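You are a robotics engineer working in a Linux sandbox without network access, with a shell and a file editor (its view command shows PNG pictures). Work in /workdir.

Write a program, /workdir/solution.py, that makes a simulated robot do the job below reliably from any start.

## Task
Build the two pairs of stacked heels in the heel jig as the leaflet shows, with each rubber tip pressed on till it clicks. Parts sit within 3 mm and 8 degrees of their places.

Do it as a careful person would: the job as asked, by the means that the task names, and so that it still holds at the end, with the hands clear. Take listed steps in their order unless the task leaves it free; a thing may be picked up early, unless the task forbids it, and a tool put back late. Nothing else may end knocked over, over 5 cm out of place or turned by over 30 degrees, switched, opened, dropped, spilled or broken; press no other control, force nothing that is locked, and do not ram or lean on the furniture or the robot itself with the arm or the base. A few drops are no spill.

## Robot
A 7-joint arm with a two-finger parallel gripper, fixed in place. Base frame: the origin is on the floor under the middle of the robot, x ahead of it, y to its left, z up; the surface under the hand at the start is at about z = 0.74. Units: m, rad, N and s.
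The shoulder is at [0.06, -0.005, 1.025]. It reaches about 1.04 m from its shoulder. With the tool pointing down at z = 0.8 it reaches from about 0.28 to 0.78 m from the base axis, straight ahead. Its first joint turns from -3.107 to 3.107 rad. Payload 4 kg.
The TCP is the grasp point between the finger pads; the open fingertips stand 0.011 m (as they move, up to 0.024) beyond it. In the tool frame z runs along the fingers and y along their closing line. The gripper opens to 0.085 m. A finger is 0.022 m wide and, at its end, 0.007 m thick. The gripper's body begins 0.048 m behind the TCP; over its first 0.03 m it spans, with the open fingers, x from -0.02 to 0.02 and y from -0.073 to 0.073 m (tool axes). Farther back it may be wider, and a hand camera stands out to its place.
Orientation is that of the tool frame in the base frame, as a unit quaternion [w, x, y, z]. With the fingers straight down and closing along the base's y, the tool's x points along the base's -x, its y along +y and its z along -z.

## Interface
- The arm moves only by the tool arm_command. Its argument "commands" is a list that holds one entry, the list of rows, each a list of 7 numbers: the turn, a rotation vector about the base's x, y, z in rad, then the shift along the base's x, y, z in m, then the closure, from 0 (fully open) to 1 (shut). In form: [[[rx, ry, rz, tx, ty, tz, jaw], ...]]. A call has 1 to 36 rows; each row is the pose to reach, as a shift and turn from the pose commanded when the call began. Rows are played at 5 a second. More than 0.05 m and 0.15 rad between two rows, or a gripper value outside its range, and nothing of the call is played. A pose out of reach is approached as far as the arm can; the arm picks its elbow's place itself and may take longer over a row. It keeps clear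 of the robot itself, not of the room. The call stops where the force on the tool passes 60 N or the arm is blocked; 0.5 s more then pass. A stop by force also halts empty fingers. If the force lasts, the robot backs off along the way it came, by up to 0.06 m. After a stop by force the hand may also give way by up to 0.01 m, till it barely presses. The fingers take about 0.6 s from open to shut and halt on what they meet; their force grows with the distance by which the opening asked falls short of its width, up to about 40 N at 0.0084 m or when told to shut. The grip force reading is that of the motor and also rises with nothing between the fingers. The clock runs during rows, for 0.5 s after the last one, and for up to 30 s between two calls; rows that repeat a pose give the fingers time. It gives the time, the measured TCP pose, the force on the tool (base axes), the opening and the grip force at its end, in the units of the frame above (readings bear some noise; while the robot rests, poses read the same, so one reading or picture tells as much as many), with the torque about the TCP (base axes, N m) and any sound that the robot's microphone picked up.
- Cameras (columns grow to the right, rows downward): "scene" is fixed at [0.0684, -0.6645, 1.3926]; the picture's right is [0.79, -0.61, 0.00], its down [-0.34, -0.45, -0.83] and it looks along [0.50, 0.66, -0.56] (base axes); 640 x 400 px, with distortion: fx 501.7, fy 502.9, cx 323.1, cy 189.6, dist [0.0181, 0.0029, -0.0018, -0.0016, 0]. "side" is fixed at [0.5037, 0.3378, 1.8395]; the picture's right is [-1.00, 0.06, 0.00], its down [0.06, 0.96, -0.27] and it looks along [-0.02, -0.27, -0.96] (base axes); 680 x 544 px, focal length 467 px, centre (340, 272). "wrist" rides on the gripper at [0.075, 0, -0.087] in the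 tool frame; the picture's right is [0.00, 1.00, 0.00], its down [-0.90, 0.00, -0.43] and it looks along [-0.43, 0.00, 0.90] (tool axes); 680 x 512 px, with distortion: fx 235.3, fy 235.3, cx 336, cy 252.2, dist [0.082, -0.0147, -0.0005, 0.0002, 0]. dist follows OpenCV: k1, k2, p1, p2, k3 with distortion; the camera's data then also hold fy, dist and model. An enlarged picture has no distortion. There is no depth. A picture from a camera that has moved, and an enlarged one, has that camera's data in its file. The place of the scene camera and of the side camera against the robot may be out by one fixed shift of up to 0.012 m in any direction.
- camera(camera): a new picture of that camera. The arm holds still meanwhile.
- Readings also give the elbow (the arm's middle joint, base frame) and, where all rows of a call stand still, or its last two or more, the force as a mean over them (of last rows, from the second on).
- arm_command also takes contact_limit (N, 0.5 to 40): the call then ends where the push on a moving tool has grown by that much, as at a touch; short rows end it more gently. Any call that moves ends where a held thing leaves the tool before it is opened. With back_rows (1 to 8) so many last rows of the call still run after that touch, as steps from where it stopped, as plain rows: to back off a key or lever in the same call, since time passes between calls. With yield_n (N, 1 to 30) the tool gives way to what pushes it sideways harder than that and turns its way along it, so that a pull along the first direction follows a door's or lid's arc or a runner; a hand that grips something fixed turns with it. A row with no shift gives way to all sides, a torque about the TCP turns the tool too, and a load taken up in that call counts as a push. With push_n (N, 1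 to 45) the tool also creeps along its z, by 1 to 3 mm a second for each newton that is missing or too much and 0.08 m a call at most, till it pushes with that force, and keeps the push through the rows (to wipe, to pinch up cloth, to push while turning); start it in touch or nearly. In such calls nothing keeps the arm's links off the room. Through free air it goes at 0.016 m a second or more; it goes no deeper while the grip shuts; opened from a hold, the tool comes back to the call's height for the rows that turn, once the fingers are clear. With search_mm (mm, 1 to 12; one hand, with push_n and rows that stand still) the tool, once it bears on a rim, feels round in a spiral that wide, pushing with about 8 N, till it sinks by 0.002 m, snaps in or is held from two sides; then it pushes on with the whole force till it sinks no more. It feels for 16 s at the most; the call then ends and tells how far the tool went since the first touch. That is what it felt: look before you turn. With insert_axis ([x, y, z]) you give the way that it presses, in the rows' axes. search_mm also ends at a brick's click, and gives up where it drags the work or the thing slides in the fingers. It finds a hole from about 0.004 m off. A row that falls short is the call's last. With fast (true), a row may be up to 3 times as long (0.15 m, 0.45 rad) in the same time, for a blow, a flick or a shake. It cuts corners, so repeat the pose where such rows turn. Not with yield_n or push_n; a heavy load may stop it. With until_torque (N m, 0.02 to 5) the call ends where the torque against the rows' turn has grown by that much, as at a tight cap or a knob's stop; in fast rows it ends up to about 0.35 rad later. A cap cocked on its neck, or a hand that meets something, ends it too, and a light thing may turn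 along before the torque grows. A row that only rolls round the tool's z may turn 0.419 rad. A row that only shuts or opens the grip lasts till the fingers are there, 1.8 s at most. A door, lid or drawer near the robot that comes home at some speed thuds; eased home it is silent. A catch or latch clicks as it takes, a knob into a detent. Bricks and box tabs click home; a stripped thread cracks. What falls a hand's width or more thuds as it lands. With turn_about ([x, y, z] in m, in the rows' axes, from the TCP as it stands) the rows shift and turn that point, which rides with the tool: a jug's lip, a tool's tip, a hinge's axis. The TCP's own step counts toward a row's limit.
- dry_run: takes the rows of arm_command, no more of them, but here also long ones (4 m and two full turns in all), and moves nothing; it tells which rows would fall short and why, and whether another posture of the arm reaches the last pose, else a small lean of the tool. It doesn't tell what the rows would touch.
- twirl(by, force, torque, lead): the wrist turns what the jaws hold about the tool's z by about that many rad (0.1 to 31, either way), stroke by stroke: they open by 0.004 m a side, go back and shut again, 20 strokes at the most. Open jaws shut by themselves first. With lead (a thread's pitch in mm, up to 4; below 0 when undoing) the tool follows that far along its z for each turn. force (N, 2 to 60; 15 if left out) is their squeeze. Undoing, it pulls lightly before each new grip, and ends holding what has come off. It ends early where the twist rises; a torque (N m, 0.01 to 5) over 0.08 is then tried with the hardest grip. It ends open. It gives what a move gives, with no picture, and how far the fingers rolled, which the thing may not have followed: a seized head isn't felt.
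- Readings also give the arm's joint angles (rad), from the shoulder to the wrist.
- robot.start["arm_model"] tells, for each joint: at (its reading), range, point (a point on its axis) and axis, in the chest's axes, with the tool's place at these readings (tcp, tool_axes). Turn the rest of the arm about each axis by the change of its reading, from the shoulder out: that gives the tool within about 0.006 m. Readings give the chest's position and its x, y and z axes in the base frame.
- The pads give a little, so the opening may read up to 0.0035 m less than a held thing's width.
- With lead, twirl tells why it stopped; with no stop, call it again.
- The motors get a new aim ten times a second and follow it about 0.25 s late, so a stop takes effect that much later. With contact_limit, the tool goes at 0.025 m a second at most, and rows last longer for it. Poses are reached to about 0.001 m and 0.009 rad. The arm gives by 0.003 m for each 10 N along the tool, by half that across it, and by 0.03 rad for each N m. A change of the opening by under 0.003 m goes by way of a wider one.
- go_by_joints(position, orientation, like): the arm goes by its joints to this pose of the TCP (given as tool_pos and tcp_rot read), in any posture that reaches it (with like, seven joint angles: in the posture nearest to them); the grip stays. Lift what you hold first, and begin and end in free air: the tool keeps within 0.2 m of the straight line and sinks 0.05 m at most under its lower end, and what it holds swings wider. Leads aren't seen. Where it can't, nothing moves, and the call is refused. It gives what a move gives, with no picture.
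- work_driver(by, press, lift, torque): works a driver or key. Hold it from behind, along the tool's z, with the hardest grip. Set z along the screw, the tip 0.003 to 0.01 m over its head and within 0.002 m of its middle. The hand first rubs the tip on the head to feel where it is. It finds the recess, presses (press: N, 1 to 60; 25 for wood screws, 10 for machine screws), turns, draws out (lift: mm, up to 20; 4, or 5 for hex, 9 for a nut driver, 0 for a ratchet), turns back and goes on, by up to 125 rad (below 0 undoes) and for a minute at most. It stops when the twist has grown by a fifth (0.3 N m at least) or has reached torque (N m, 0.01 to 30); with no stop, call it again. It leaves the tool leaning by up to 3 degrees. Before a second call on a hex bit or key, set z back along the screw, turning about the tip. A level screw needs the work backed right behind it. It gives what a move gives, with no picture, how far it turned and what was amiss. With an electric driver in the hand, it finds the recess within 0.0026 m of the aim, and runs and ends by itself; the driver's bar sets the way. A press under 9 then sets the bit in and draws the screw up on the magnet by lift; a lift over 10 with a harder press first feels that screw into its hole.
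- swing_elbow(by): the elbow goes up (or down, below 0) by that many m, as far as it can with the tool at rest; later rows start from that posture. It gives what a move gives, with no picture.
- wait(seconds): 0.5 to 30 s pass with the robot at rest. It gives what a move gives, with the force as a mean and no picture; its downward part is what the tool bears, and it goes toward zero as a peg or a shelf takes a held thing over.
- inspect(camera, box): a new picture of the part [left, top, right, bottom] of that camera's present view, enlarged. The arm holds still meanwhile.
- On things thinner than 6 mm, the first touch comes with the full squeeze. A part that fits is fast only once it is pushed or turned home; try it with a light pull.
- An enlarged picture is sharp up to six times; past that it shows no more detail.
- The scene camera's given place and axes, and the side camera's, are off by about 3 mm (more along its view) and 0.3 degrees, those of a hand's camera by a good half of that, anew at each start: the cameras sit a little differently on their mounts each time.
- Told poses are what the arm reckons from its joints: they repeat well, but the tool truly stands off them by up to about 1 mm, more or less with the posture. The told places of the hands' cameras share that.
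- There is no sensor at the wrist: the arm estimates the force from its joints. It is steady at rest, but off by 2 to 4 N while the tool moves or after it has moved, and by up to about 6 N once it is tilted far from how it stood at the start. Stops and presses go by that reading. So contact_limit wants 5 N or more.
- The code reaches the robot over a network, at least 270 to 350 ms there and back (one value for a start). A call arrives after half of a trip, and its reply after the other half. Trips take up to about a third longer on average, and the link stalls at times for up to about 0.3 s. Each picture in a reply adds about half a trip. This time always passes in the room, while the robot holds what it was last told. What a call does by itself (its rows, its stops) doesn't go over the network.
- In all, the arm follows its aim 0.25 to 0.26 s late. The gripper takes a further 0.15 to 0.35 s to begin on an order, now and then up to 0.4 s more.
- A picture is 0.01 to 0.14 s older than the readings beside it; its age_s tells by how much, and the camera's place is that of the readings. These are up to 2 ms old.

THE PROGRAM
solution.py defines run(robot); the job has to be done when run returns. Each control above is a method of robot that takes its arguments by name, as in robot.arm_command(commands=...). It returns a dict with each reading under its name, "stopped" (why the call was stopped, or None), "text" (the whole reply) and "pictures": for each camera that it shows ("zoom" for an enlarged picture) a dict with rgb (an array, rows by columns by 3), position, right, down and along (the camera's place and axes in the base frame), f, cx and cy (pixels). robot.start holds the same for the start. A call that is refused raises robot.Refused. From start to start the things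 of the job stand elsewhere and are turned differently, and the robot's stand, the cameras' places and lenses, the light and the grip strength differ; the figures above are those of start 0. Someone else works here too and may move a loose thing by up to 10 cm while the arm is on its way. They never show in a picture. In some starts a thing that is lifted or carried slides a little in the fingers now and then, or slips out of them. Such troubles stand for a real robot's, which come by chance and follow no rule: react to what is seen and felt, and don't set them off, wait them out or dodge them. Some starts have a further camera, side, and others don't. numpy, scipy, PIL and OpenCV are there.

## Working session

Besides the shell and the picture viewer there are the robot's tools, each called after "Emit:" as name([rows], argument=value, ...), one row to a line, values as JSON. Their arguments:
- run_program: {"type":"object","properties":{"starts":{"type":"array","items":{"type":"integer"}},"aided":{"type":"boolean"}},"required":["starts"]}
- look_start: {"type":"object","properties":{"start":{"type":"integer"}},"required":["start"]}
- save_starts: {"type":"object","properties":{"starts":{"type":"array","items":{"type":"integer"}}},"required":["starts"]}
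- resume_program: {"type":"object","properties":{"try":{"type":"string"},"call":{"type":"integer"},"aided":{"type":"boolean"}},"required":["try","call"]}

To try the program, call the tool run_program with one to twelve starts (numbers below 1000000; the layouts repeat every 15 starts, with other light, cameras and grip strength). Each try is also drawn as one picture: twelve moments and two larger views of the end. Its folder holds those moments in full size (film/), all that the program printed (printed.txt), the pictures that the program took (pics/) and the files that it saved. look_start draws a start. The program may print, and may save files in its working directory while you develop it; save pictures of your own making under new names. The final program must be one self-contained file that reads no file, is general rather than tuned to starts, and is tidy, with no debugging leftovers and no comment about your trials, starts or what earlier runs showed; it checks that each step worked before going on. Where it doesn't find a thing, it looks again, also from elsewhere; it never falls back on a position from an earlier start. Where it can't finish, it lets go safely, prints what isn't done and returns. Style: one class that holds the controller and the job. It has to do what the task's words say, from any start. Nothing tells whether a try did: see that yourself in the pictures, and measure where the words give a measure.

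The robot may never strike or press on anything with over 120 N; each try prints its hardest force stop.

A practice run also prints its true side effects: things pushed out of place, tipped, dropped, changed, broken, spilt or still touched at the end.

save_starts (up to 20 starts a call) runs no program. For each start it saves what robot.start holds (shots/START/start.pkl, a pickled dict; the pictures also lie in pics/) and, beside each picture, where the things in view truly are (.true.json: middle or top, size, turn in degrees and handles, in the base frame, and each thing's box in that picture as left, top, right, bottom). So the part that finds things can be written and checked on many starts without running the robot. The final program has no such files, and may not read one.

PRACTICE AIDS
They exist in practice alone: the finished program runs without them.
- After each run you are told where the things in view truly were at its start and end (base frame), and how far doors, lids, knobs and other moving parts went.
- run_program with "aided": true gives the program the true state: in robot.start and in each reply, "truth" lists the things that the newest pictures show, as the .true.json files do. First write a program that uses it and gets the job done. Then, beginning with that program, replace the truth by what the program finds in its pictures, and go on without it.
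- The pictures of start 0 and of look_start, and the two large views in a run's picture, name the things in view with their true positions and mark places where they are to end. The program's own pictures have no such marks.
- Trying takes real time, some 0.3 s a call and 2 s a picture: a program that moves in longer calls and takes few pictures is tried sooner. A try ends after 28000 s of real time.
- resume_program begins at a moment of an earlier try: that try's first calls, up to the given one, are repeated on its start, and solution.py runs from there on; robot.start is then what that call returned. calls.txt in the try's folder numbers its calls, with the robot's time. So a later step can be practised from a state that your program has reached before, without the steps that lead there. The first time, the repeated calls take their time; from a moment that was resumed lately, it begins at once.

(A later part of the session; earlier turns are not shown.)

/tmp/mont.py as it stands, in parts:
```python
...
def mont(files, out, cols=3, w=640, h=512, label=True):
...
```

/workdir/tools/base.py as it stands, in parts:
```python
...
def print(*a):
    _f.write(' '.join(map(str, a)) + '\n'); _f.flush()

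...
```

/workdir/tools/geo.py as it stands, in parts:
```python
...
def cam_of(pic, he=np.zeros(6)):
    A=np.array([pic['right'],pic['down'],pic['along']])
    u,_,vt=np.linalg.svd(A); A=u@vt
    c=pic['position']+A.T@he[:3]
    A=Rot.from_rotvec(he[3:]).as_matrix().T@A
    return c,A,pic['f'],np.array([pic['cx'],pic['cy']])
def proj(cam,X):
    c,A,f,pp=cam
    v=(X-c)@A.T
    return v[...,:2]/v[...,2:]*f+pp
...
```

```bash
cd /workdir; cat solution.py | tail -80; cat /tmp/J.json; ls /tmp/*.py; cat shots/0/pics/*wrist*.true.json | head -c 2500
```

```text
            rows = [[*map(float, (a * R0.inv()).as_rotvec()), *map(float, b - d0), float(self.jaw)] for a, b in ch]
            self.take(self.robot.arm_command(commands=[rows], **kw))
            R0, d0 = ch[-1]
            if self.r['stopped']: print('STOP', self.r['stopped']); break
        e = Rot.from_matrix(self.R @ Rt.T).as_rotvec()
        print('t=%.1f' % self.r['clock'], 'move', p.round(4), round(psi, 2), 'err mm', ((self.p - p) * 1000).round(1), 'mrad', (e * 1000).round(0), 'F', self.r['force'], 'w', self.r['grip_width'], self.r['grip_force'], 'q', self.q.round(2))
        return self.r
    def rel(self, d, rv=(0,0,0), n=1, hold=0, **kw):
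        rows = [[*map(float, np.array(rv)*k/n), *map(float, np.array(d)*k/n), float(self.jaw)] for k in list(range(1,n+1))+[n]*hold]
        p0=self.p
        self.take(self.robot.arm_command(commands=[rows], **kw))
        print('t=%.1f' % self.r['clock'], 'rel', d, kw, 'moved', ((self.p-p0)*1000).round(1), 'p', self.p, 'F', self.r['force'], 'T', self.r['wrist_torque'], 'w', self.r['grip_width'], self.r['grip_force'], 'stop', self.r['stopped'], {k:v for k,v in self.r.items() if k not in ('stopped', 'text', 'clock', 'tool_pos', 'tcp_rot', 'force', 'wrist_torque', 'grip_width', 'grip_force', 'joint angles', 'elbow', 'chest position', 'chest axes', "joints allow a turn about the tool's z of", 'truth', 'pictures', 'arm_model')})
        return self.r
    def keep(self, tag, r):
        pic = list(r['pictures'].values())[0]
        self.log.append(dict(tag=tag, pic=pic, p=np.array(r.get('tool_pos', self.p)), R=self.R, truth=r.get('truth'), w=self.r['grip_width']))
        return pic
    def snap(self, tag, camera='wrist'):
        return self.keep(tag, self.robot.camera(camera=camera))
    def zoom(self, tag, X, half=0.045, camera='wrist'):
        if camera == 'wrist':
            c = self.p + self.R @ [0.075, 0, -0.087]
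            ax = np.array([[0, 1, 0], [-0.9031, 0, -0.4296], [-0.4296, 0, 0.9031]]) @ self.R.T
            cam = self.robot.start['pictures'].get('wrist') or dict(f=235.3, cx=336, cy=252.2, dist=[0.082, -0.0147, -0.0005, 0.0002, 0], rgb=np.zeros((512,680,3)))
        else:
            cam = self.robot.start['pictures'][camera]
            c = cam['position']; ax = np.array([cam['right'], cam['down'], cam['along']])
        v = ax @ (np.array(X) - c)
        K = np.array([[cam['f'], 0, cam['cx']], [0, cam['f'], cam['cy']], [0, 0, 1]])
        uv = cv2.projectPoints(v[None], np.zeros(3), np.zeros(3), K, np.array(cam.get('dist', [0] * 5), float))[0].ravel()
        H, W = cam['rgb'].shape[:2]
        h = half / v[2] * cam['f']; w = h * W / H
        u0 = np.clip(uv[0] - w, 0, W - 2 * w); v0 = np.clip(uv[1] - h, 0, H - 2 * h)
        return self.keep(tag, self.robot.inspect(camera=camera, box=[int(u0), int(v0), int(u0 + 2 * w), int(v0 + 2 * h)]))
    def save(self):
        pickle.dump(self.log, open('log.pkl', 'wb'))
JJ={(0.4388, -0.1379, 1.0804): [0.629, 0.008], (0.3713, 0.271, 1.0802): [0.581, 0.059], (0.4409, -0.2374, 1.0796): [0.677, -0.036], (0.4573, 0.0886, 1.0524): [0.532, 0.106], (0.3942, 0.2371, 1.0765): [0.584, -0.033], (0.5196, -0.1601, 1.0296): [0.53, -0.042], (0.3076, -0.3417, 1.0429): [0.581, -0.041], (0.4581, -0.0473, 1.0626): [0.627, 0.105], (0.442, -0.1261, 1.0755): [0.579, -0.097], (0.4247, -0.1748, 1.0884): [0.632, 0.06], (0.2831, 0.362, 0.9802): [0.624, 0.019], (0.5108, -0.1865, 1.0211): [0.629, 0.001], (0.4173, 0.1924, 1.0832): [0.58, 0.016], (0.4531, 0.0774, 1.0533): [0.576, -0.042], (0.5326, -0.0938, 1.0081): [0.568, -0.036]}
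def pose(psi, tilt):
    return down(psi) @ Rot.from_rotvec([0, tilt, 0]).as_matrix()
def run(robot):
    b = B(robot)
    key = min(JJ, key=lambda k: np.linalg.norm(np.array(k) - b.p))
    J = np.array(JJ[key])
    s = np.sign(b.q[6])
    b.keep('start', robot.inspect(camera='wrist', box=[0, 0, 680, 512]))
    x, y, z, w = Rot.from_matrix(down(s * np.pi / 2)).as_quat()
    b.take(robot.go_by_joints(position=[0.44, -0.05 * s, 1.08], orientation=[w, x, y, z], like=[0, 0.17, 0, 1.56, 0, 1.41, s * 1.6]))
    print(b.r['text'])
    b.move([0.44, -0.05 * s, 1.08], s * np.pi / 2)
    b.keep('first', robot.inspect(camera='wrist', box=[100, 0, 580, 361]))
    def jig(s, v, z, back):
        b.move([J[0] - 0.01, J[1] + v - s * back, z], s * np.pi / 2)
        b.zoom('jig', [J[0], J[1] + v, 0.759], 0.085)
    jig(s, 0.042 * s, 0.88, 0.075); jig(s, -0.084 * s, 0.85, 0.03)
    b.move([J[0] - 0.08, J[1], 0.92], s * np.pi / 2)
    b.move([J[0] - 0.08, J[1], 0.92], -s * np.pi / 2)
    s = -s
    b.take(robot.swing_elbow(by=0.2)); print(b.r['text'])
    jig(s, 0.042 * s, 0.88, 0.075); jig(s, -0.084 * s, 0.85, 0.03)
    b.move([J[0] - 0.12, J[1] - s * 0.03, 1.05], s * np.pi / 2)
    b.keep('leaf', robot.inspect(camera='wrist', box=[0, 0, 680, 512]))
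    for u, v in ((-0.1, 0), (-0.1, 0.3), (0.06, 0.42), (-0.1, 0), (-0.1, -0.3), (0.06, -0.42)):
        X = np.array([J[0] + u, J[1] + v, 0.745])
        az = np.arctan2(X[1], X[0] - 0.06); e = np.array([np.cos(az), np.sin(az), 0])
        for al, th in ((0, 5), (5, 15), (12, 20), (20, 28), (28, 35), (35, 42)):
            c = X + 0.34 * (np.array([0, 0, np.cos(np.radians(al))]) - e * np.sin(np.radians(al)))
            R = pose(az, np.radians(th)); p = c - R @ [0.075, 0, -0.087]
            if np.linalg.norm(p - 0.31 * R[:, 2] - [0.06, 0, 1.025]) < 0.715: break
        b.move(p, az, R=R)
        if (u, v) == (-0.1, 0) and any(l['tag'] == 'survey' for l in b.log): continue
        b.keep('survey', robot.inspect(camera='wrist', box=[150, 0, 530, 286]))
    c = robot.start['pictures']['scene']['position']
    P = np.array([J[0] - 0.12, J[1], 0.86]); az = np.arctan2(P[1] - c[1], P[0] - c[0])
    if key[0] == 0.442:
        for dp, jaw in ((0, 0.25), (np.pi / 2, 0.25), (np.pi / 2, 0.0), (0, 0.0)):
            b.move(P, az + dp, jaw=jaw, hold=4)
            b.zoom('hand', P + [0, 0, 0.09], 0.13, 'scene')
    b.zoom('leafs', [J[0] + 0.13, J[1], 0.88], 0.17, 'scene')
    b.save()
    print(robot.dry_run(commands=[[[0,0,0,0.1,0,-0.2,0],[0,0,0,0.3,0,-0.2,0]]]))
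{"0": [0.6289238929748535, 0.007934913039207458, 0.7345115542411804], "1": [0.5812745094299316, 0.05898473411798477, 0.5070376992225647], "2": [0.6769999861717224, -0.036000028252601624, 0.0], "3": [0.5320000052452087, 0.10600000619888306, 0.0], "4": [0.5839999914169312, -0.03300000727176666, 0.0], "5": [0.5299999713897705, -0.042000025510787964, 0.0], "6": [0.5808051824569702, -0.04093736410140991, -1.123291015625], "7": [0.6269999146461487, 0.1369999647140503, 0.0], "8": [0.578999936580658, -0.09700000286102295, 0.0], "9": [0.6319999098777771, 0.059999965131282806, 0.0], "10": [0.6235225796699524, 0.018986687064170837, 0.5161730051040649], "11": [0.6289804577827454, 0.0010948330163955688, 0.3626220226287842], "12": [0.5799940228462219, 0.015981778502464294, 0.3472383916378021], "13": [0.5756381750106812, -0.041873589158058167, -1.1381759643554688], "14": [0.5676140785217285, -0.03591048717498779, -1.1691207885742188]}/tmp/ba.py
/tmp/ba2.py
/tmp/ba3.py
/tmp/e.py
/tmp/env.py
/tmp/mont.py
/tmp/r.py
{"time_s": 0.0, "things": [{"name": "red heel core", "centre": [0.483, 0.289, 0.767], "size": [0.054, 0.056, 0.055], "yaw": 153.0, "tilt": 0, "foot_top_z": [0.74, 0.795], "box": [556, 186, 620, 227]}, {"name": "cream heel lift", "centre": [0.499, 0.2, 0.744], "size": [0.047, 0.049, 0.009], "yaw": -90.0, "tilt": 0, "foot_top_z": [0.74, 0.749], "box": [505, 204, 540, 232]}, {"name": "brown heel lift", "centre": [0.479, 0.017, 0.744], "size": [0.045, 0.047, 0.009], "yaw": -33.0, "tilt": 0, "foot_top_z": [0.74, 0.749], "box": [408, 195, 440, 225]}, {"name": "red heel core", "centre": [0.782, -0.341, 0.767], "size": [0.054, 0.056, 0.055], "yaw": 163.0, "tilt": 0, "foot_top_z": [0.74, 0.795], "box": [238, 325, 262, 356]}, {"name": "cream heel lift", "centre": [0.451, -0.068, 0.744],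 "size": [0.047, 0.049, 0.009], "yaw": -25.0, "tilt": 0, "foot_top_z": [0.74, 0.749], "box": [361, 179, 393, 211]}, {"name": "brown heel lift", "centre": [0.543, 0.104, 0.744], "size": [0.045, 0.047, 0.009], "yaw": -150.0, "tilt": 0, "foot_top_z": [0.74, 0.749], "box": [446, 229, 476, 255]}, {"name": "black heel core", "centre": [0.597, -0.264, 0.767], "size": [0.054, 0.056, 0.055], "yaw": -99.0, "tilt": 0, "foot_top_z": [0.74, 0.795], "box": [258, 252, 288, 285]}, {"name": "orange heel lift", "centre": [0.468, 0.11, 0.744], "size": [0.047, 0.049, 0.009], "yaw": -175.0, "tilt": 0, "foot_top_z": [0.74, 0.749], "box": [459, 187, 492, 215]}, {"name": "grey heel lift", "centre": [0.505, -0.312, 0.744], "size": [0.045, 0.047, 0.009], "yaw": 74.0, "tilt": 0, "foot_top_z": [0.74, 0.749], "box": [229, 207, 257, 234]}, {"name": "black heel core", "centre": [0.583, 0.468, 0.767], "size": [0.054, 0.056, 0.055], "yaw": -87.0, "tilt": 0, "foot_top_z": [0.74, 0.795], "box": [636, 245, 694, 281]}, {"name": "orange heel lift", "centre": [0.5, -0.156, 0.744], "size": [0.047, 0.049, 0.009], "yaw": 127.0, "tilt": 0, "foot_top_z": [0.74, 0.749], "box": [309, 202, 339, 232]}, {"name": "grey heel lift", "centre": [0.718, 0.283, 0.744], "size": [0.045, 0.047, 0.009], "yaw": 43.0, "tilt": 0, "foot_top_z": [0.74, 0.749], "box": [516, 302, 547, 325]}, {"name": "rubber heel tip", "centre": [0.625, 0.345, 0.744], "size": [0.043, 0.045, 0.009], "yaw": -130.0, "tilt": 0, "foot_top_z": [0.74, 0.749], "box": [561, 268, 595, 292]}, {"name": "rubber heel tip", "centre": [0.554, -0.383, 0.744], "size": [0.043, 0.045, 0.009], "yaw": -14.0, "tilt": 0, "foot_top_z": [0.74, 0.749], "box": [196, 235, 222, 258]}, {"name": "r
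```

View /workdir/start0/pics/000_scene.png

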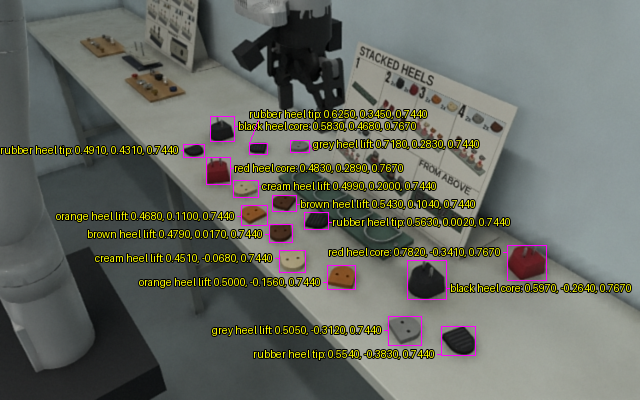

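```bash
cd /workdir; cat > tools/data.py <<'E'
import pickle, json, glob, numpy as np
def log(s):
    return pickle.load(open(f'/workdir/runs/00{6 if s<7 else 7}_start{s}/log.pkl','rb'))
def truth(s):
    T={}
    for f in glob.glob(f'/workdir/shots/{s}/pics/*.true.json'):
        for t in json.load(open(f))['things']:
            T[(t['name'],tuple(t['centre']))]=t
    return list(T.values())
E
python3 - <<'E'
import sys; sys.path.insert(0,'tools')
from data import *; from mont import mont
ims=[]
for s in range(15):
    L=log(s)
    print(s,[l['tag'] for l in L], len(truth(s)))
    for l in L:
        if l['tag']=='leaf': ims.append(l['pic']['rgb'][...,::-1].copy())
ims2=[]
for s in range(15):
    for l in log(s):
        if l['tag']=='leafs': ims2.append(l['pic']['rgb'][...,::-1].copy()); print(l['pic']['rgb'].shape)
mont(ims2,'/tmp/a.png',4,500,330)
mont(ims,'/tmp/b.png',4,500,376)
E
```

```text
0 ['start', 'first', 'jig', 'jig', 'jig', 'jig', 'leaf', 'survey', 'survey', 'survey', 'survey', 'survey', 'leafs'] 16
1 ['start', 'first', 'jig', 'jig', 'jig', 'jig', 'leaf', 'survey', 'survey', 'survey', 'survey', 'survey', 'leafs'] 16
2 ['start', 'first', 'jig', 'jig', 'jig', 'jig', 'leaf', 'survey', 'survey', 'survey', 'survey', 'survey', 'leafs'] 16
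3 ['start', 'first', 'jig', 'jig', 'jig', 'jig', 'leaf', 'survey', 'survey', 'survey', 'survey', 'survey', 'leafs'] 16
4 ['start', 'first', 'jig', 'jig', 'jig', 'jig', 'leaf', 'survey', 'survey', 'survey', 'survey', 'survey', 'leafs'] 16
5 ['start', 'first', 'jig', 'jig', 'jig', 'jig', 'leaf', 'survey', 'survey', 'survey', 'survey', 'survey', 'leafs'] 16
6 ['start', 'first', 'jig', 'jig', 'jig', 'jig', 'leaf', 'survey', 'survey', 'survey', 'survey', 'survey', 'leafs'] 16
7 ['start', 'first', 'jig', 'jig', 'jig', 'jig', 'leaf', 'survey', 'survey', 'survey', 'survey', 'survey', 'leafs'] 16
8 ['start', 'first', 'jig', 'jig', 'jig', 'jig', 'leaf', 'survey', 'survey', 'survey', 'survey', 'survey', 'hand', 'hand', 'hand', 'hand', 'leafs'] 16
9 ['start', 'first', 'jig', 'jig', 'jig', 'jig', 'leaf', 'survey', 'survey', 'survey', 'survey', 'survey', 'leafs'] 16
10 ['start', 'first', 'jig', 'jig', 'jig', 'jig', 'leaf', 'survey', 'survey', 'survey', 'survey', 'survey', 'leafs'] 16
11 ['start', 'first', 'jig', 'jig', 'jig', 'jig', 'leaf', 'survey', 'survey', 'survey', 'survey', 'survey', 'leafs'] 16
12 ['start', 'first', 'jig', 'jig', 'jig', 'jig', 'leaf', 'survey', 'survey', 'survey', 'survey', 'survey', 'leafs'] 16
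13 ['start', 'first', 'jig', 'jig', 'jig', 'jig', 'leaf', 'survey', 'survey', 'survey', 'survey', 'survey', 'leafs'] 16
14 ['start', 'first', 'jig', 'jig', 'jig', 'jig', 'leaf', 'survey', 'survey', 'survey', 'survey', 'survey', 'leafs'] 16
(397, 640, 3)
(397, 640, 3)
(397, 640, 3)
(397, 640, 3)
(397, 640, 3)
(397, 640, 3)
(397, 640, 3)
(397, 640, 3)
(397, 640, 3)
(397, 640, 3)
(397, 640, 3)
(397, 640, 3)
(397, 640, 3)
(397, 640, 3)
(397, 640, 3)
```

View /tmp/a.png

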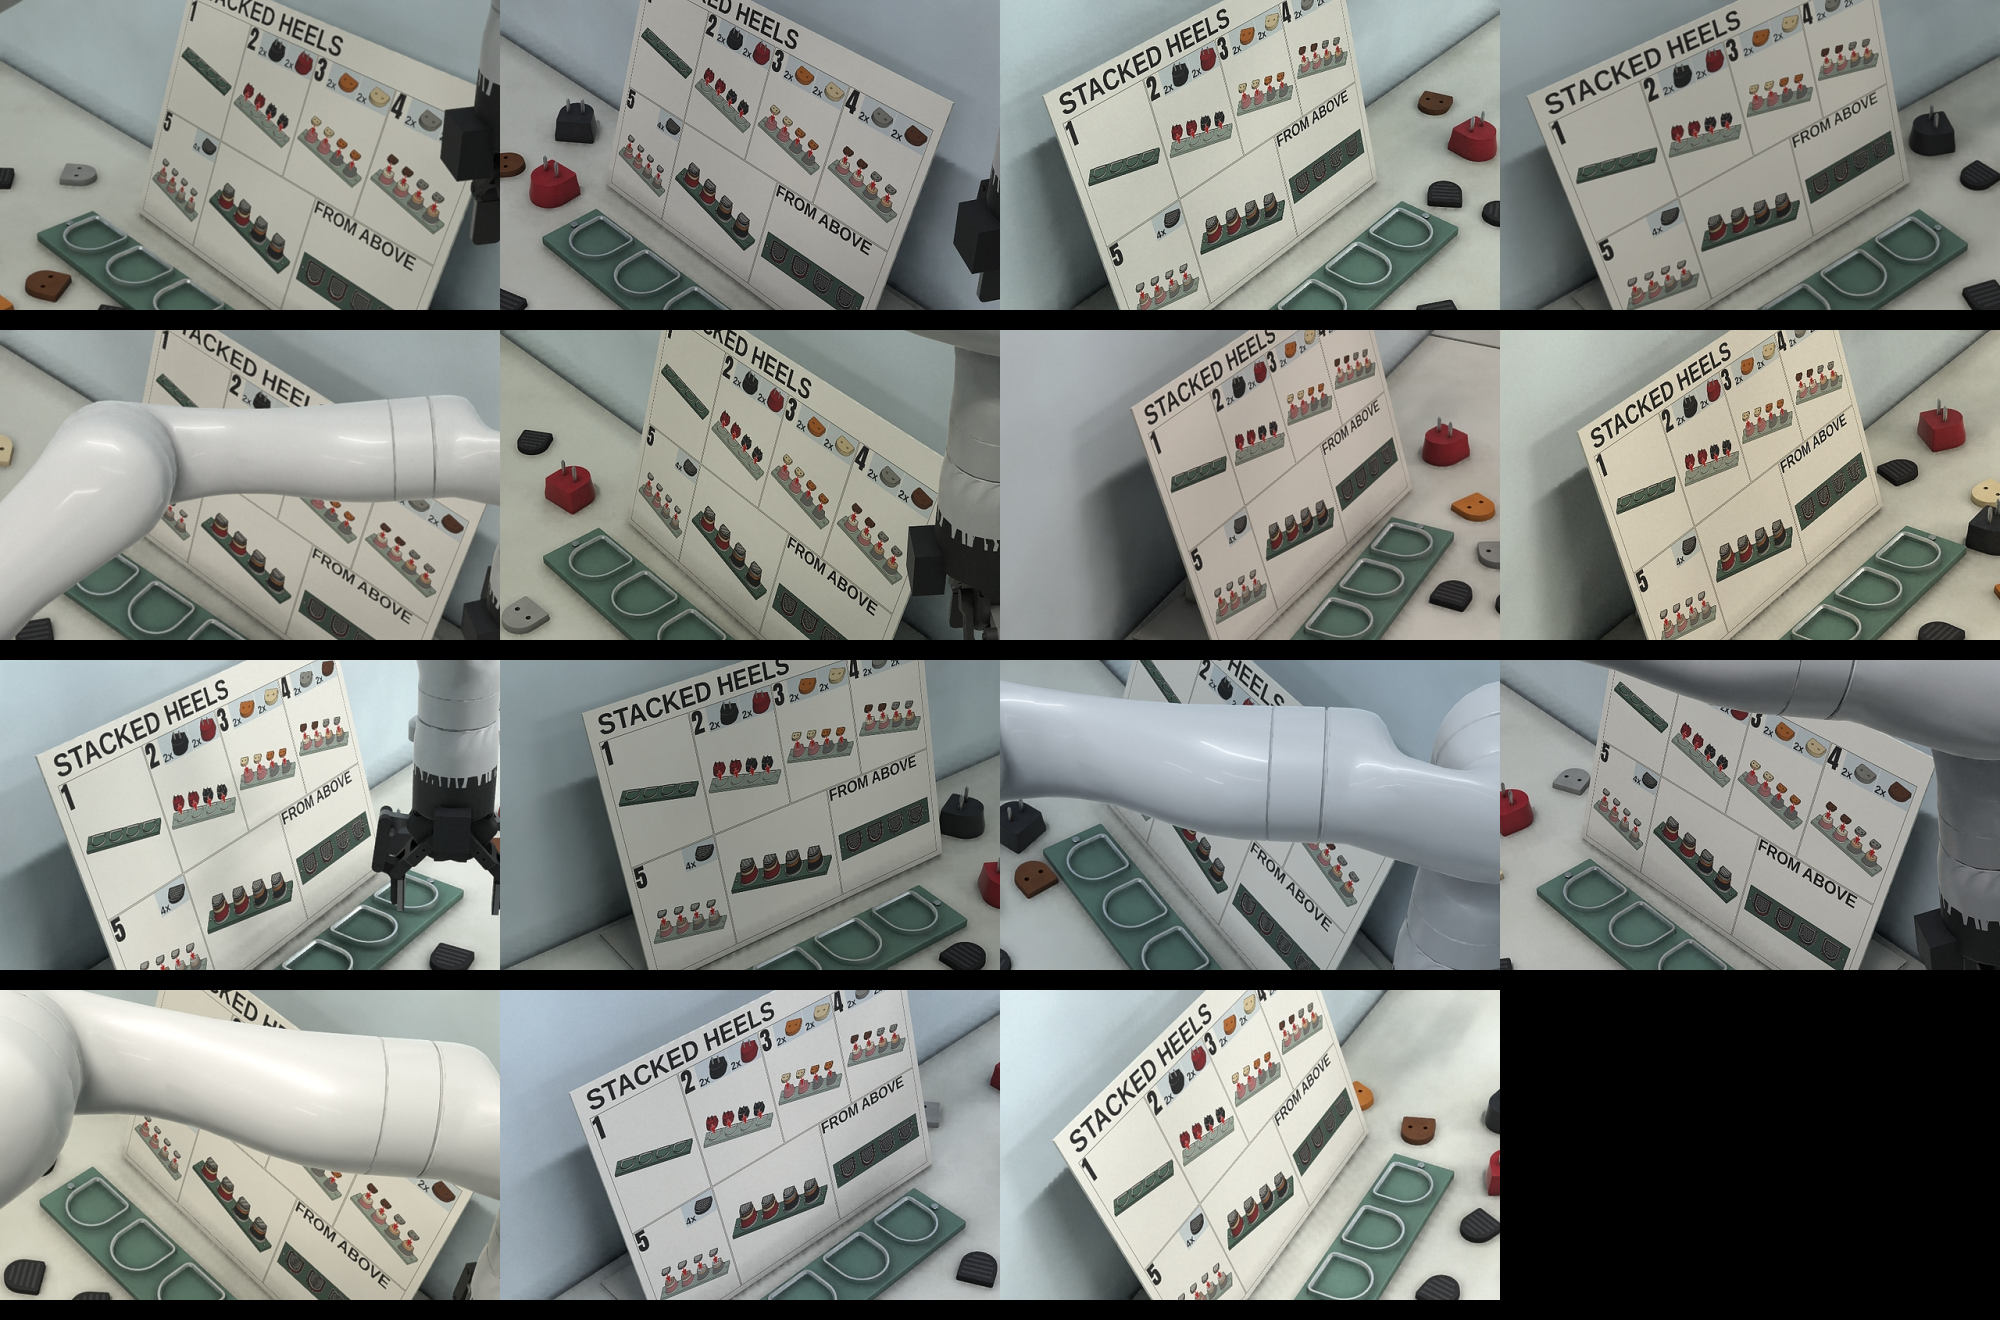

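```bash
cd /workdir; python3 - <<'E'
import sys; sys.path.insert(0,'tools')
from data import *; from mont import mont
ims=[]
for s in (2,7,9,12):
    L=log(s)
    ims+= [l['pic']['rgb'][...,::-1].copy() for l in L if l['tag'] in ('survey','first')]
    print([ (l['pic']['rgb'].shape, round(l['pic']['f'])) for l in L])
mont(ims,'/tmp/a.png',6,340,256)
E
```

```text
[((513, 680, 3), 252), ((513, 680, 3), 352), ((513, 680, 3), 581), ((513, 680, 3), 556), ((513, 680, 3), 581), ((513, 680, 3), 558), ((513, 680, 3), 252), ((513, 680, 3), 440), ((513, 680, 3), 440), ((513, 680, 3), 440), ((513, 680, 3), 440), ((513, 680, 3), 440), ((397, 640, 3), 1261)]
[((513, 680, 3), 252), ((513, 680, 3), 352), ((513, 680, 3), 581), ((513, 680, 3), 556), ((513, 680, 3), 577), ((513, 680, 3), 560), ((513, 680, 3), 252), ((513, 680, 3), 440), ((513, 680, 3), 440), ((513, 680, 3), 440), ((513, 680, 3), 440), ((513, 680, 3), 440), ((397, 640, 3), 2154)]
[((513, 680, 3), 252), ((513, 680, 3), 352), ((513, 680, 3), 577), ((513, 680, 3), 558), ((513, 680, 3), 579), ((513, 680, 3), 560), ((513, 680, 3), 252), ((513, 680, 3), 440), ((513, 680, 3), 440), ((513, 680, 3), 440), ((513, 680, 3), 440), ((513, 680, 3), 440), ((397, 640, 3), 1335)]
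[((513, 680, 3), 252), ((513, 680, 3), 352), ((513, 680, 3), 579), ((513, 680, 3), 558), ((513, 680, 3), 581), ((513, 680, 3), 560), ((513, 680, 3), 252), ((513, 680, 3), 440), ((513, 680, 3), 440), ((513, 680, 3), 440), ((513, 680, 3), 440), ((513, 680, 3), 440), ((397, 640, 3), 1238)]
```

View /tmp/a.png

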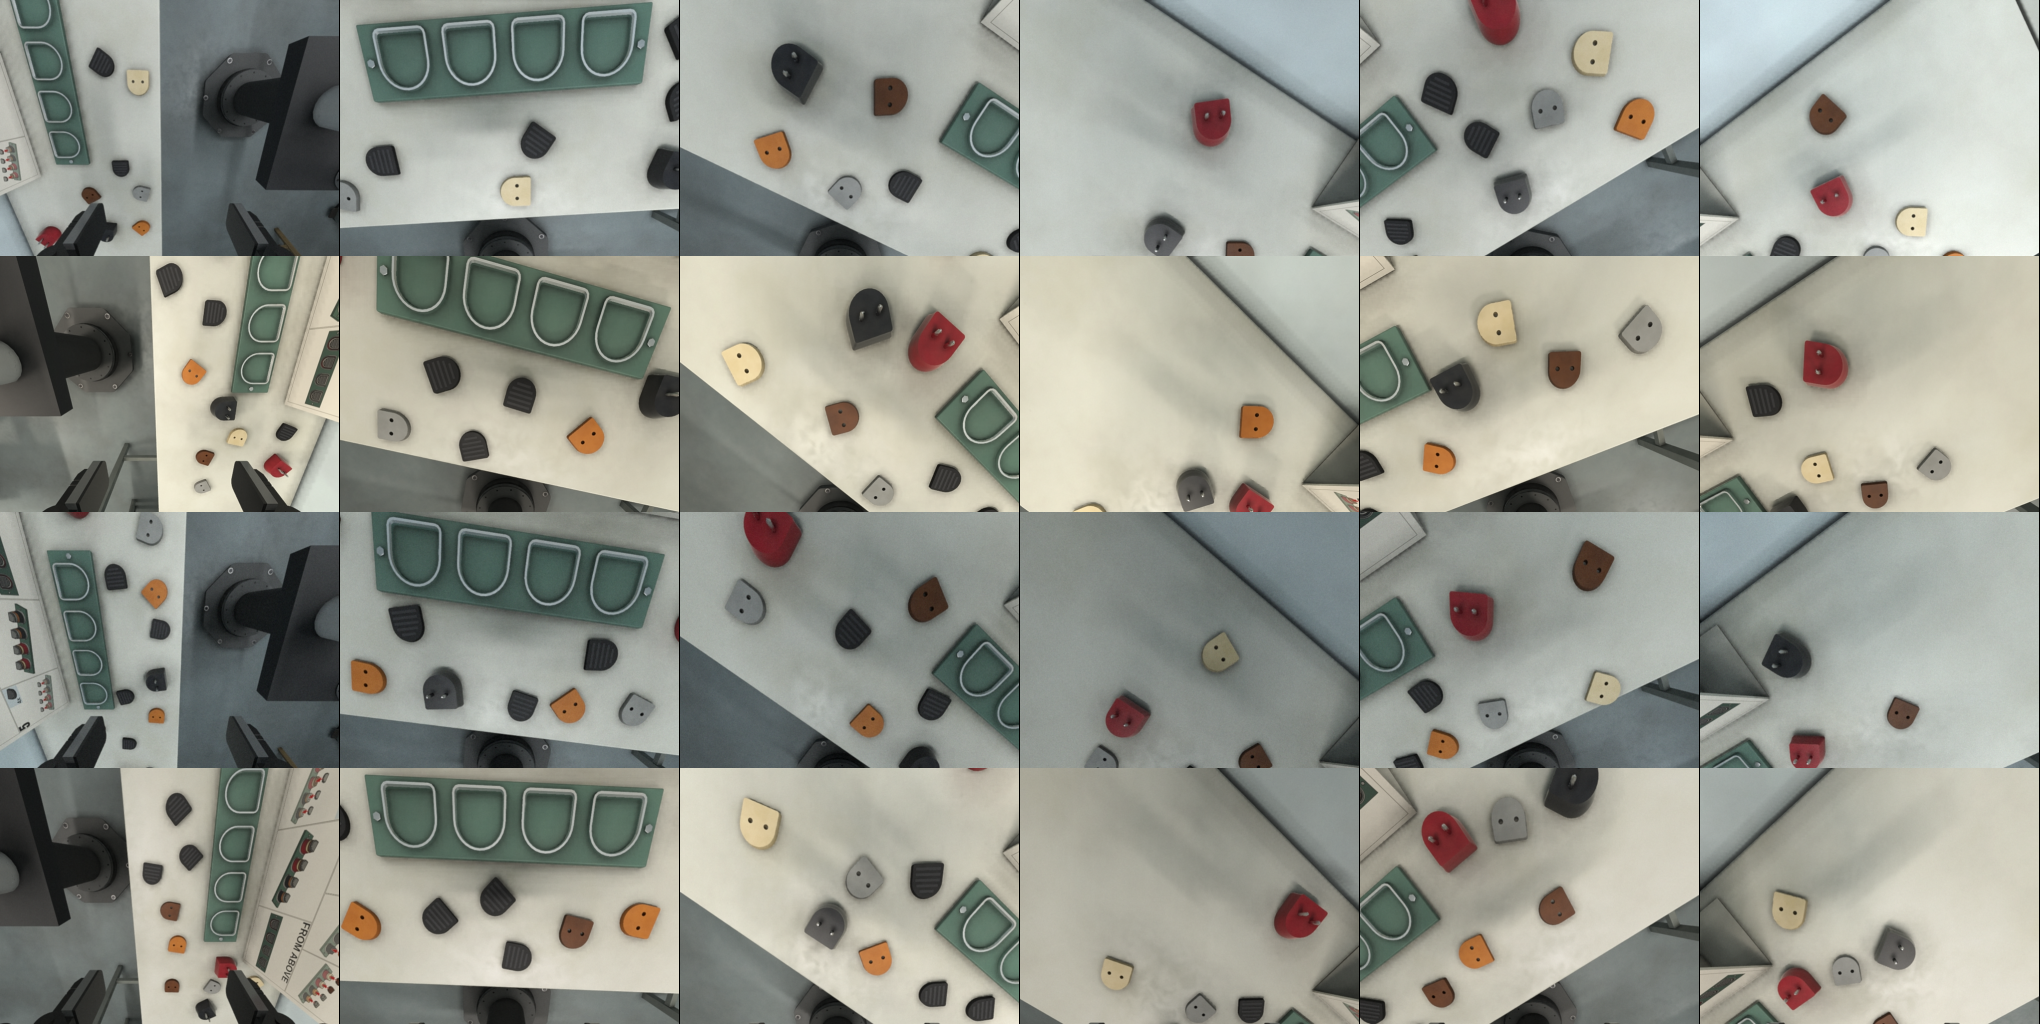

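```bash
cd /workdir; python3 - <<'E'
import sys; sys.path.insert(0,'tools')
from data import *; from mont import mont; from geo import *
import pickle
st=pickle.load(open('shots/0/start.pkl','rb'))
print(st['arm_model']); print([k for k in st])
def reach(w): return 0.0108+np.sqrt(0.0575**2-(0.037-(0.0854-w)/2)**2)-0.044
def boxes(w):
    r=reach(w);h=w/2
    B=[]
    for s in (-1,1):
        for x,y0,y1,z0,z1 in ((0.011,h,h+0.008,r-0.008,r),(0.012,h,h+0.014,r-0.04,r-0.007),(0.02,max(h-0.02,0),h+0.033,r-0.07,r-0.038),(0.02,0,0.07,-0.105,r-0.065)):
            B.append((-x,x,min(s*y0,s*y1),max(s*y0,s*y1),z0,z1))
    B+=[(-0.04,0.04,-0.045,0.045,-0.3,-0.065),(-0.055,0,-0.02,0.02,-0.14,-0.075),(0,0.1,-0.025,0.025,-0.135,-0.075),(0,0.08,-0.045,0.045,-0.2,-0.135)]
    return B
ims=[]
for l in log(8):
    if l['tag']=='hand':
        im=cv2.resize(l['pic']['rgb'][...,::-1],None,fx=2,fy=2,interpolation=cv2.INTER_CUBIC)
        im=(255*(im/255.)**0.6).astype(np.uint8)
        cam=cam_of(l['pic'])
        for b in boxes(l['w']):
            C=np.array([[x,y,z] for x in b[:2] for y in b[2:4] for z in b[4:]])
            u=proj(cam,C@l['R'].T+l['p'])*2
            for i in range(8):
                for j in (1,2,4):
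                    if not i&j: cv2.line(im,tuple(u[i].astype(int)),tuple(u[i|j].astype(int)),(0,255,255),1)
        ims.append(im[:,300:980])
cv2.imwrite('/tmp/a.png',np.hstack(ims[:3]))
E
```

```text
{'at': [-0.03124, 0.22305, 0.41469, 1.50692, -0.08971, 1.4303, -2.69182], 'range': [[-3.05433, 3.05433], [-2.19911, 2.19911], [-3.05433, 3.05433], [0.03491, 2.53073], [-3.05433, 3.05433], [-2.04204, 2.04204], [-3.05433, 3.05433]], 'point': [[0.06, 0.0, -0.1284], [0.0598, -0.0054, 0.0], [0.1062, -0.0132, 0.2052], [0.1554, -0.0089, 0.4098], [0.3439, -0.0928, 0.3801], [0.4385, -0.1383, 0.3653], [0.4386, -0.1382, 0.1978]], 'axis': [[0.0, 0.0, 1.0], [0.0313, 0.9995, 0.0], [-0.2212, 0.0069, -0.9752], [0.4214, 0.9025, -0.0892], [-0.8918, 0.4303, 0.1398], [0.4345, 0.9007, -0.0004], [-0.0001, 0.0005, 1.0]], 'slides': [False, False, False, False, False, False, False], 'tcp': [0.4386, -0.1383, 0.0557], 'tool_axes': [[-1.0, -0.0003, -0.0001], [-0.0003, 1.0, -0.0005], [0.0001, -0.0005, -1.0]]}
['stopped', 'text', 'clock', 'tool_pos', 'tcp_rot', 'force', 'wrist_torque', 'grip_width', 'grip_force', 'joint angles', 'elbow', 'chest position', 'chest axes', 'pictures', 'arm_model']
```

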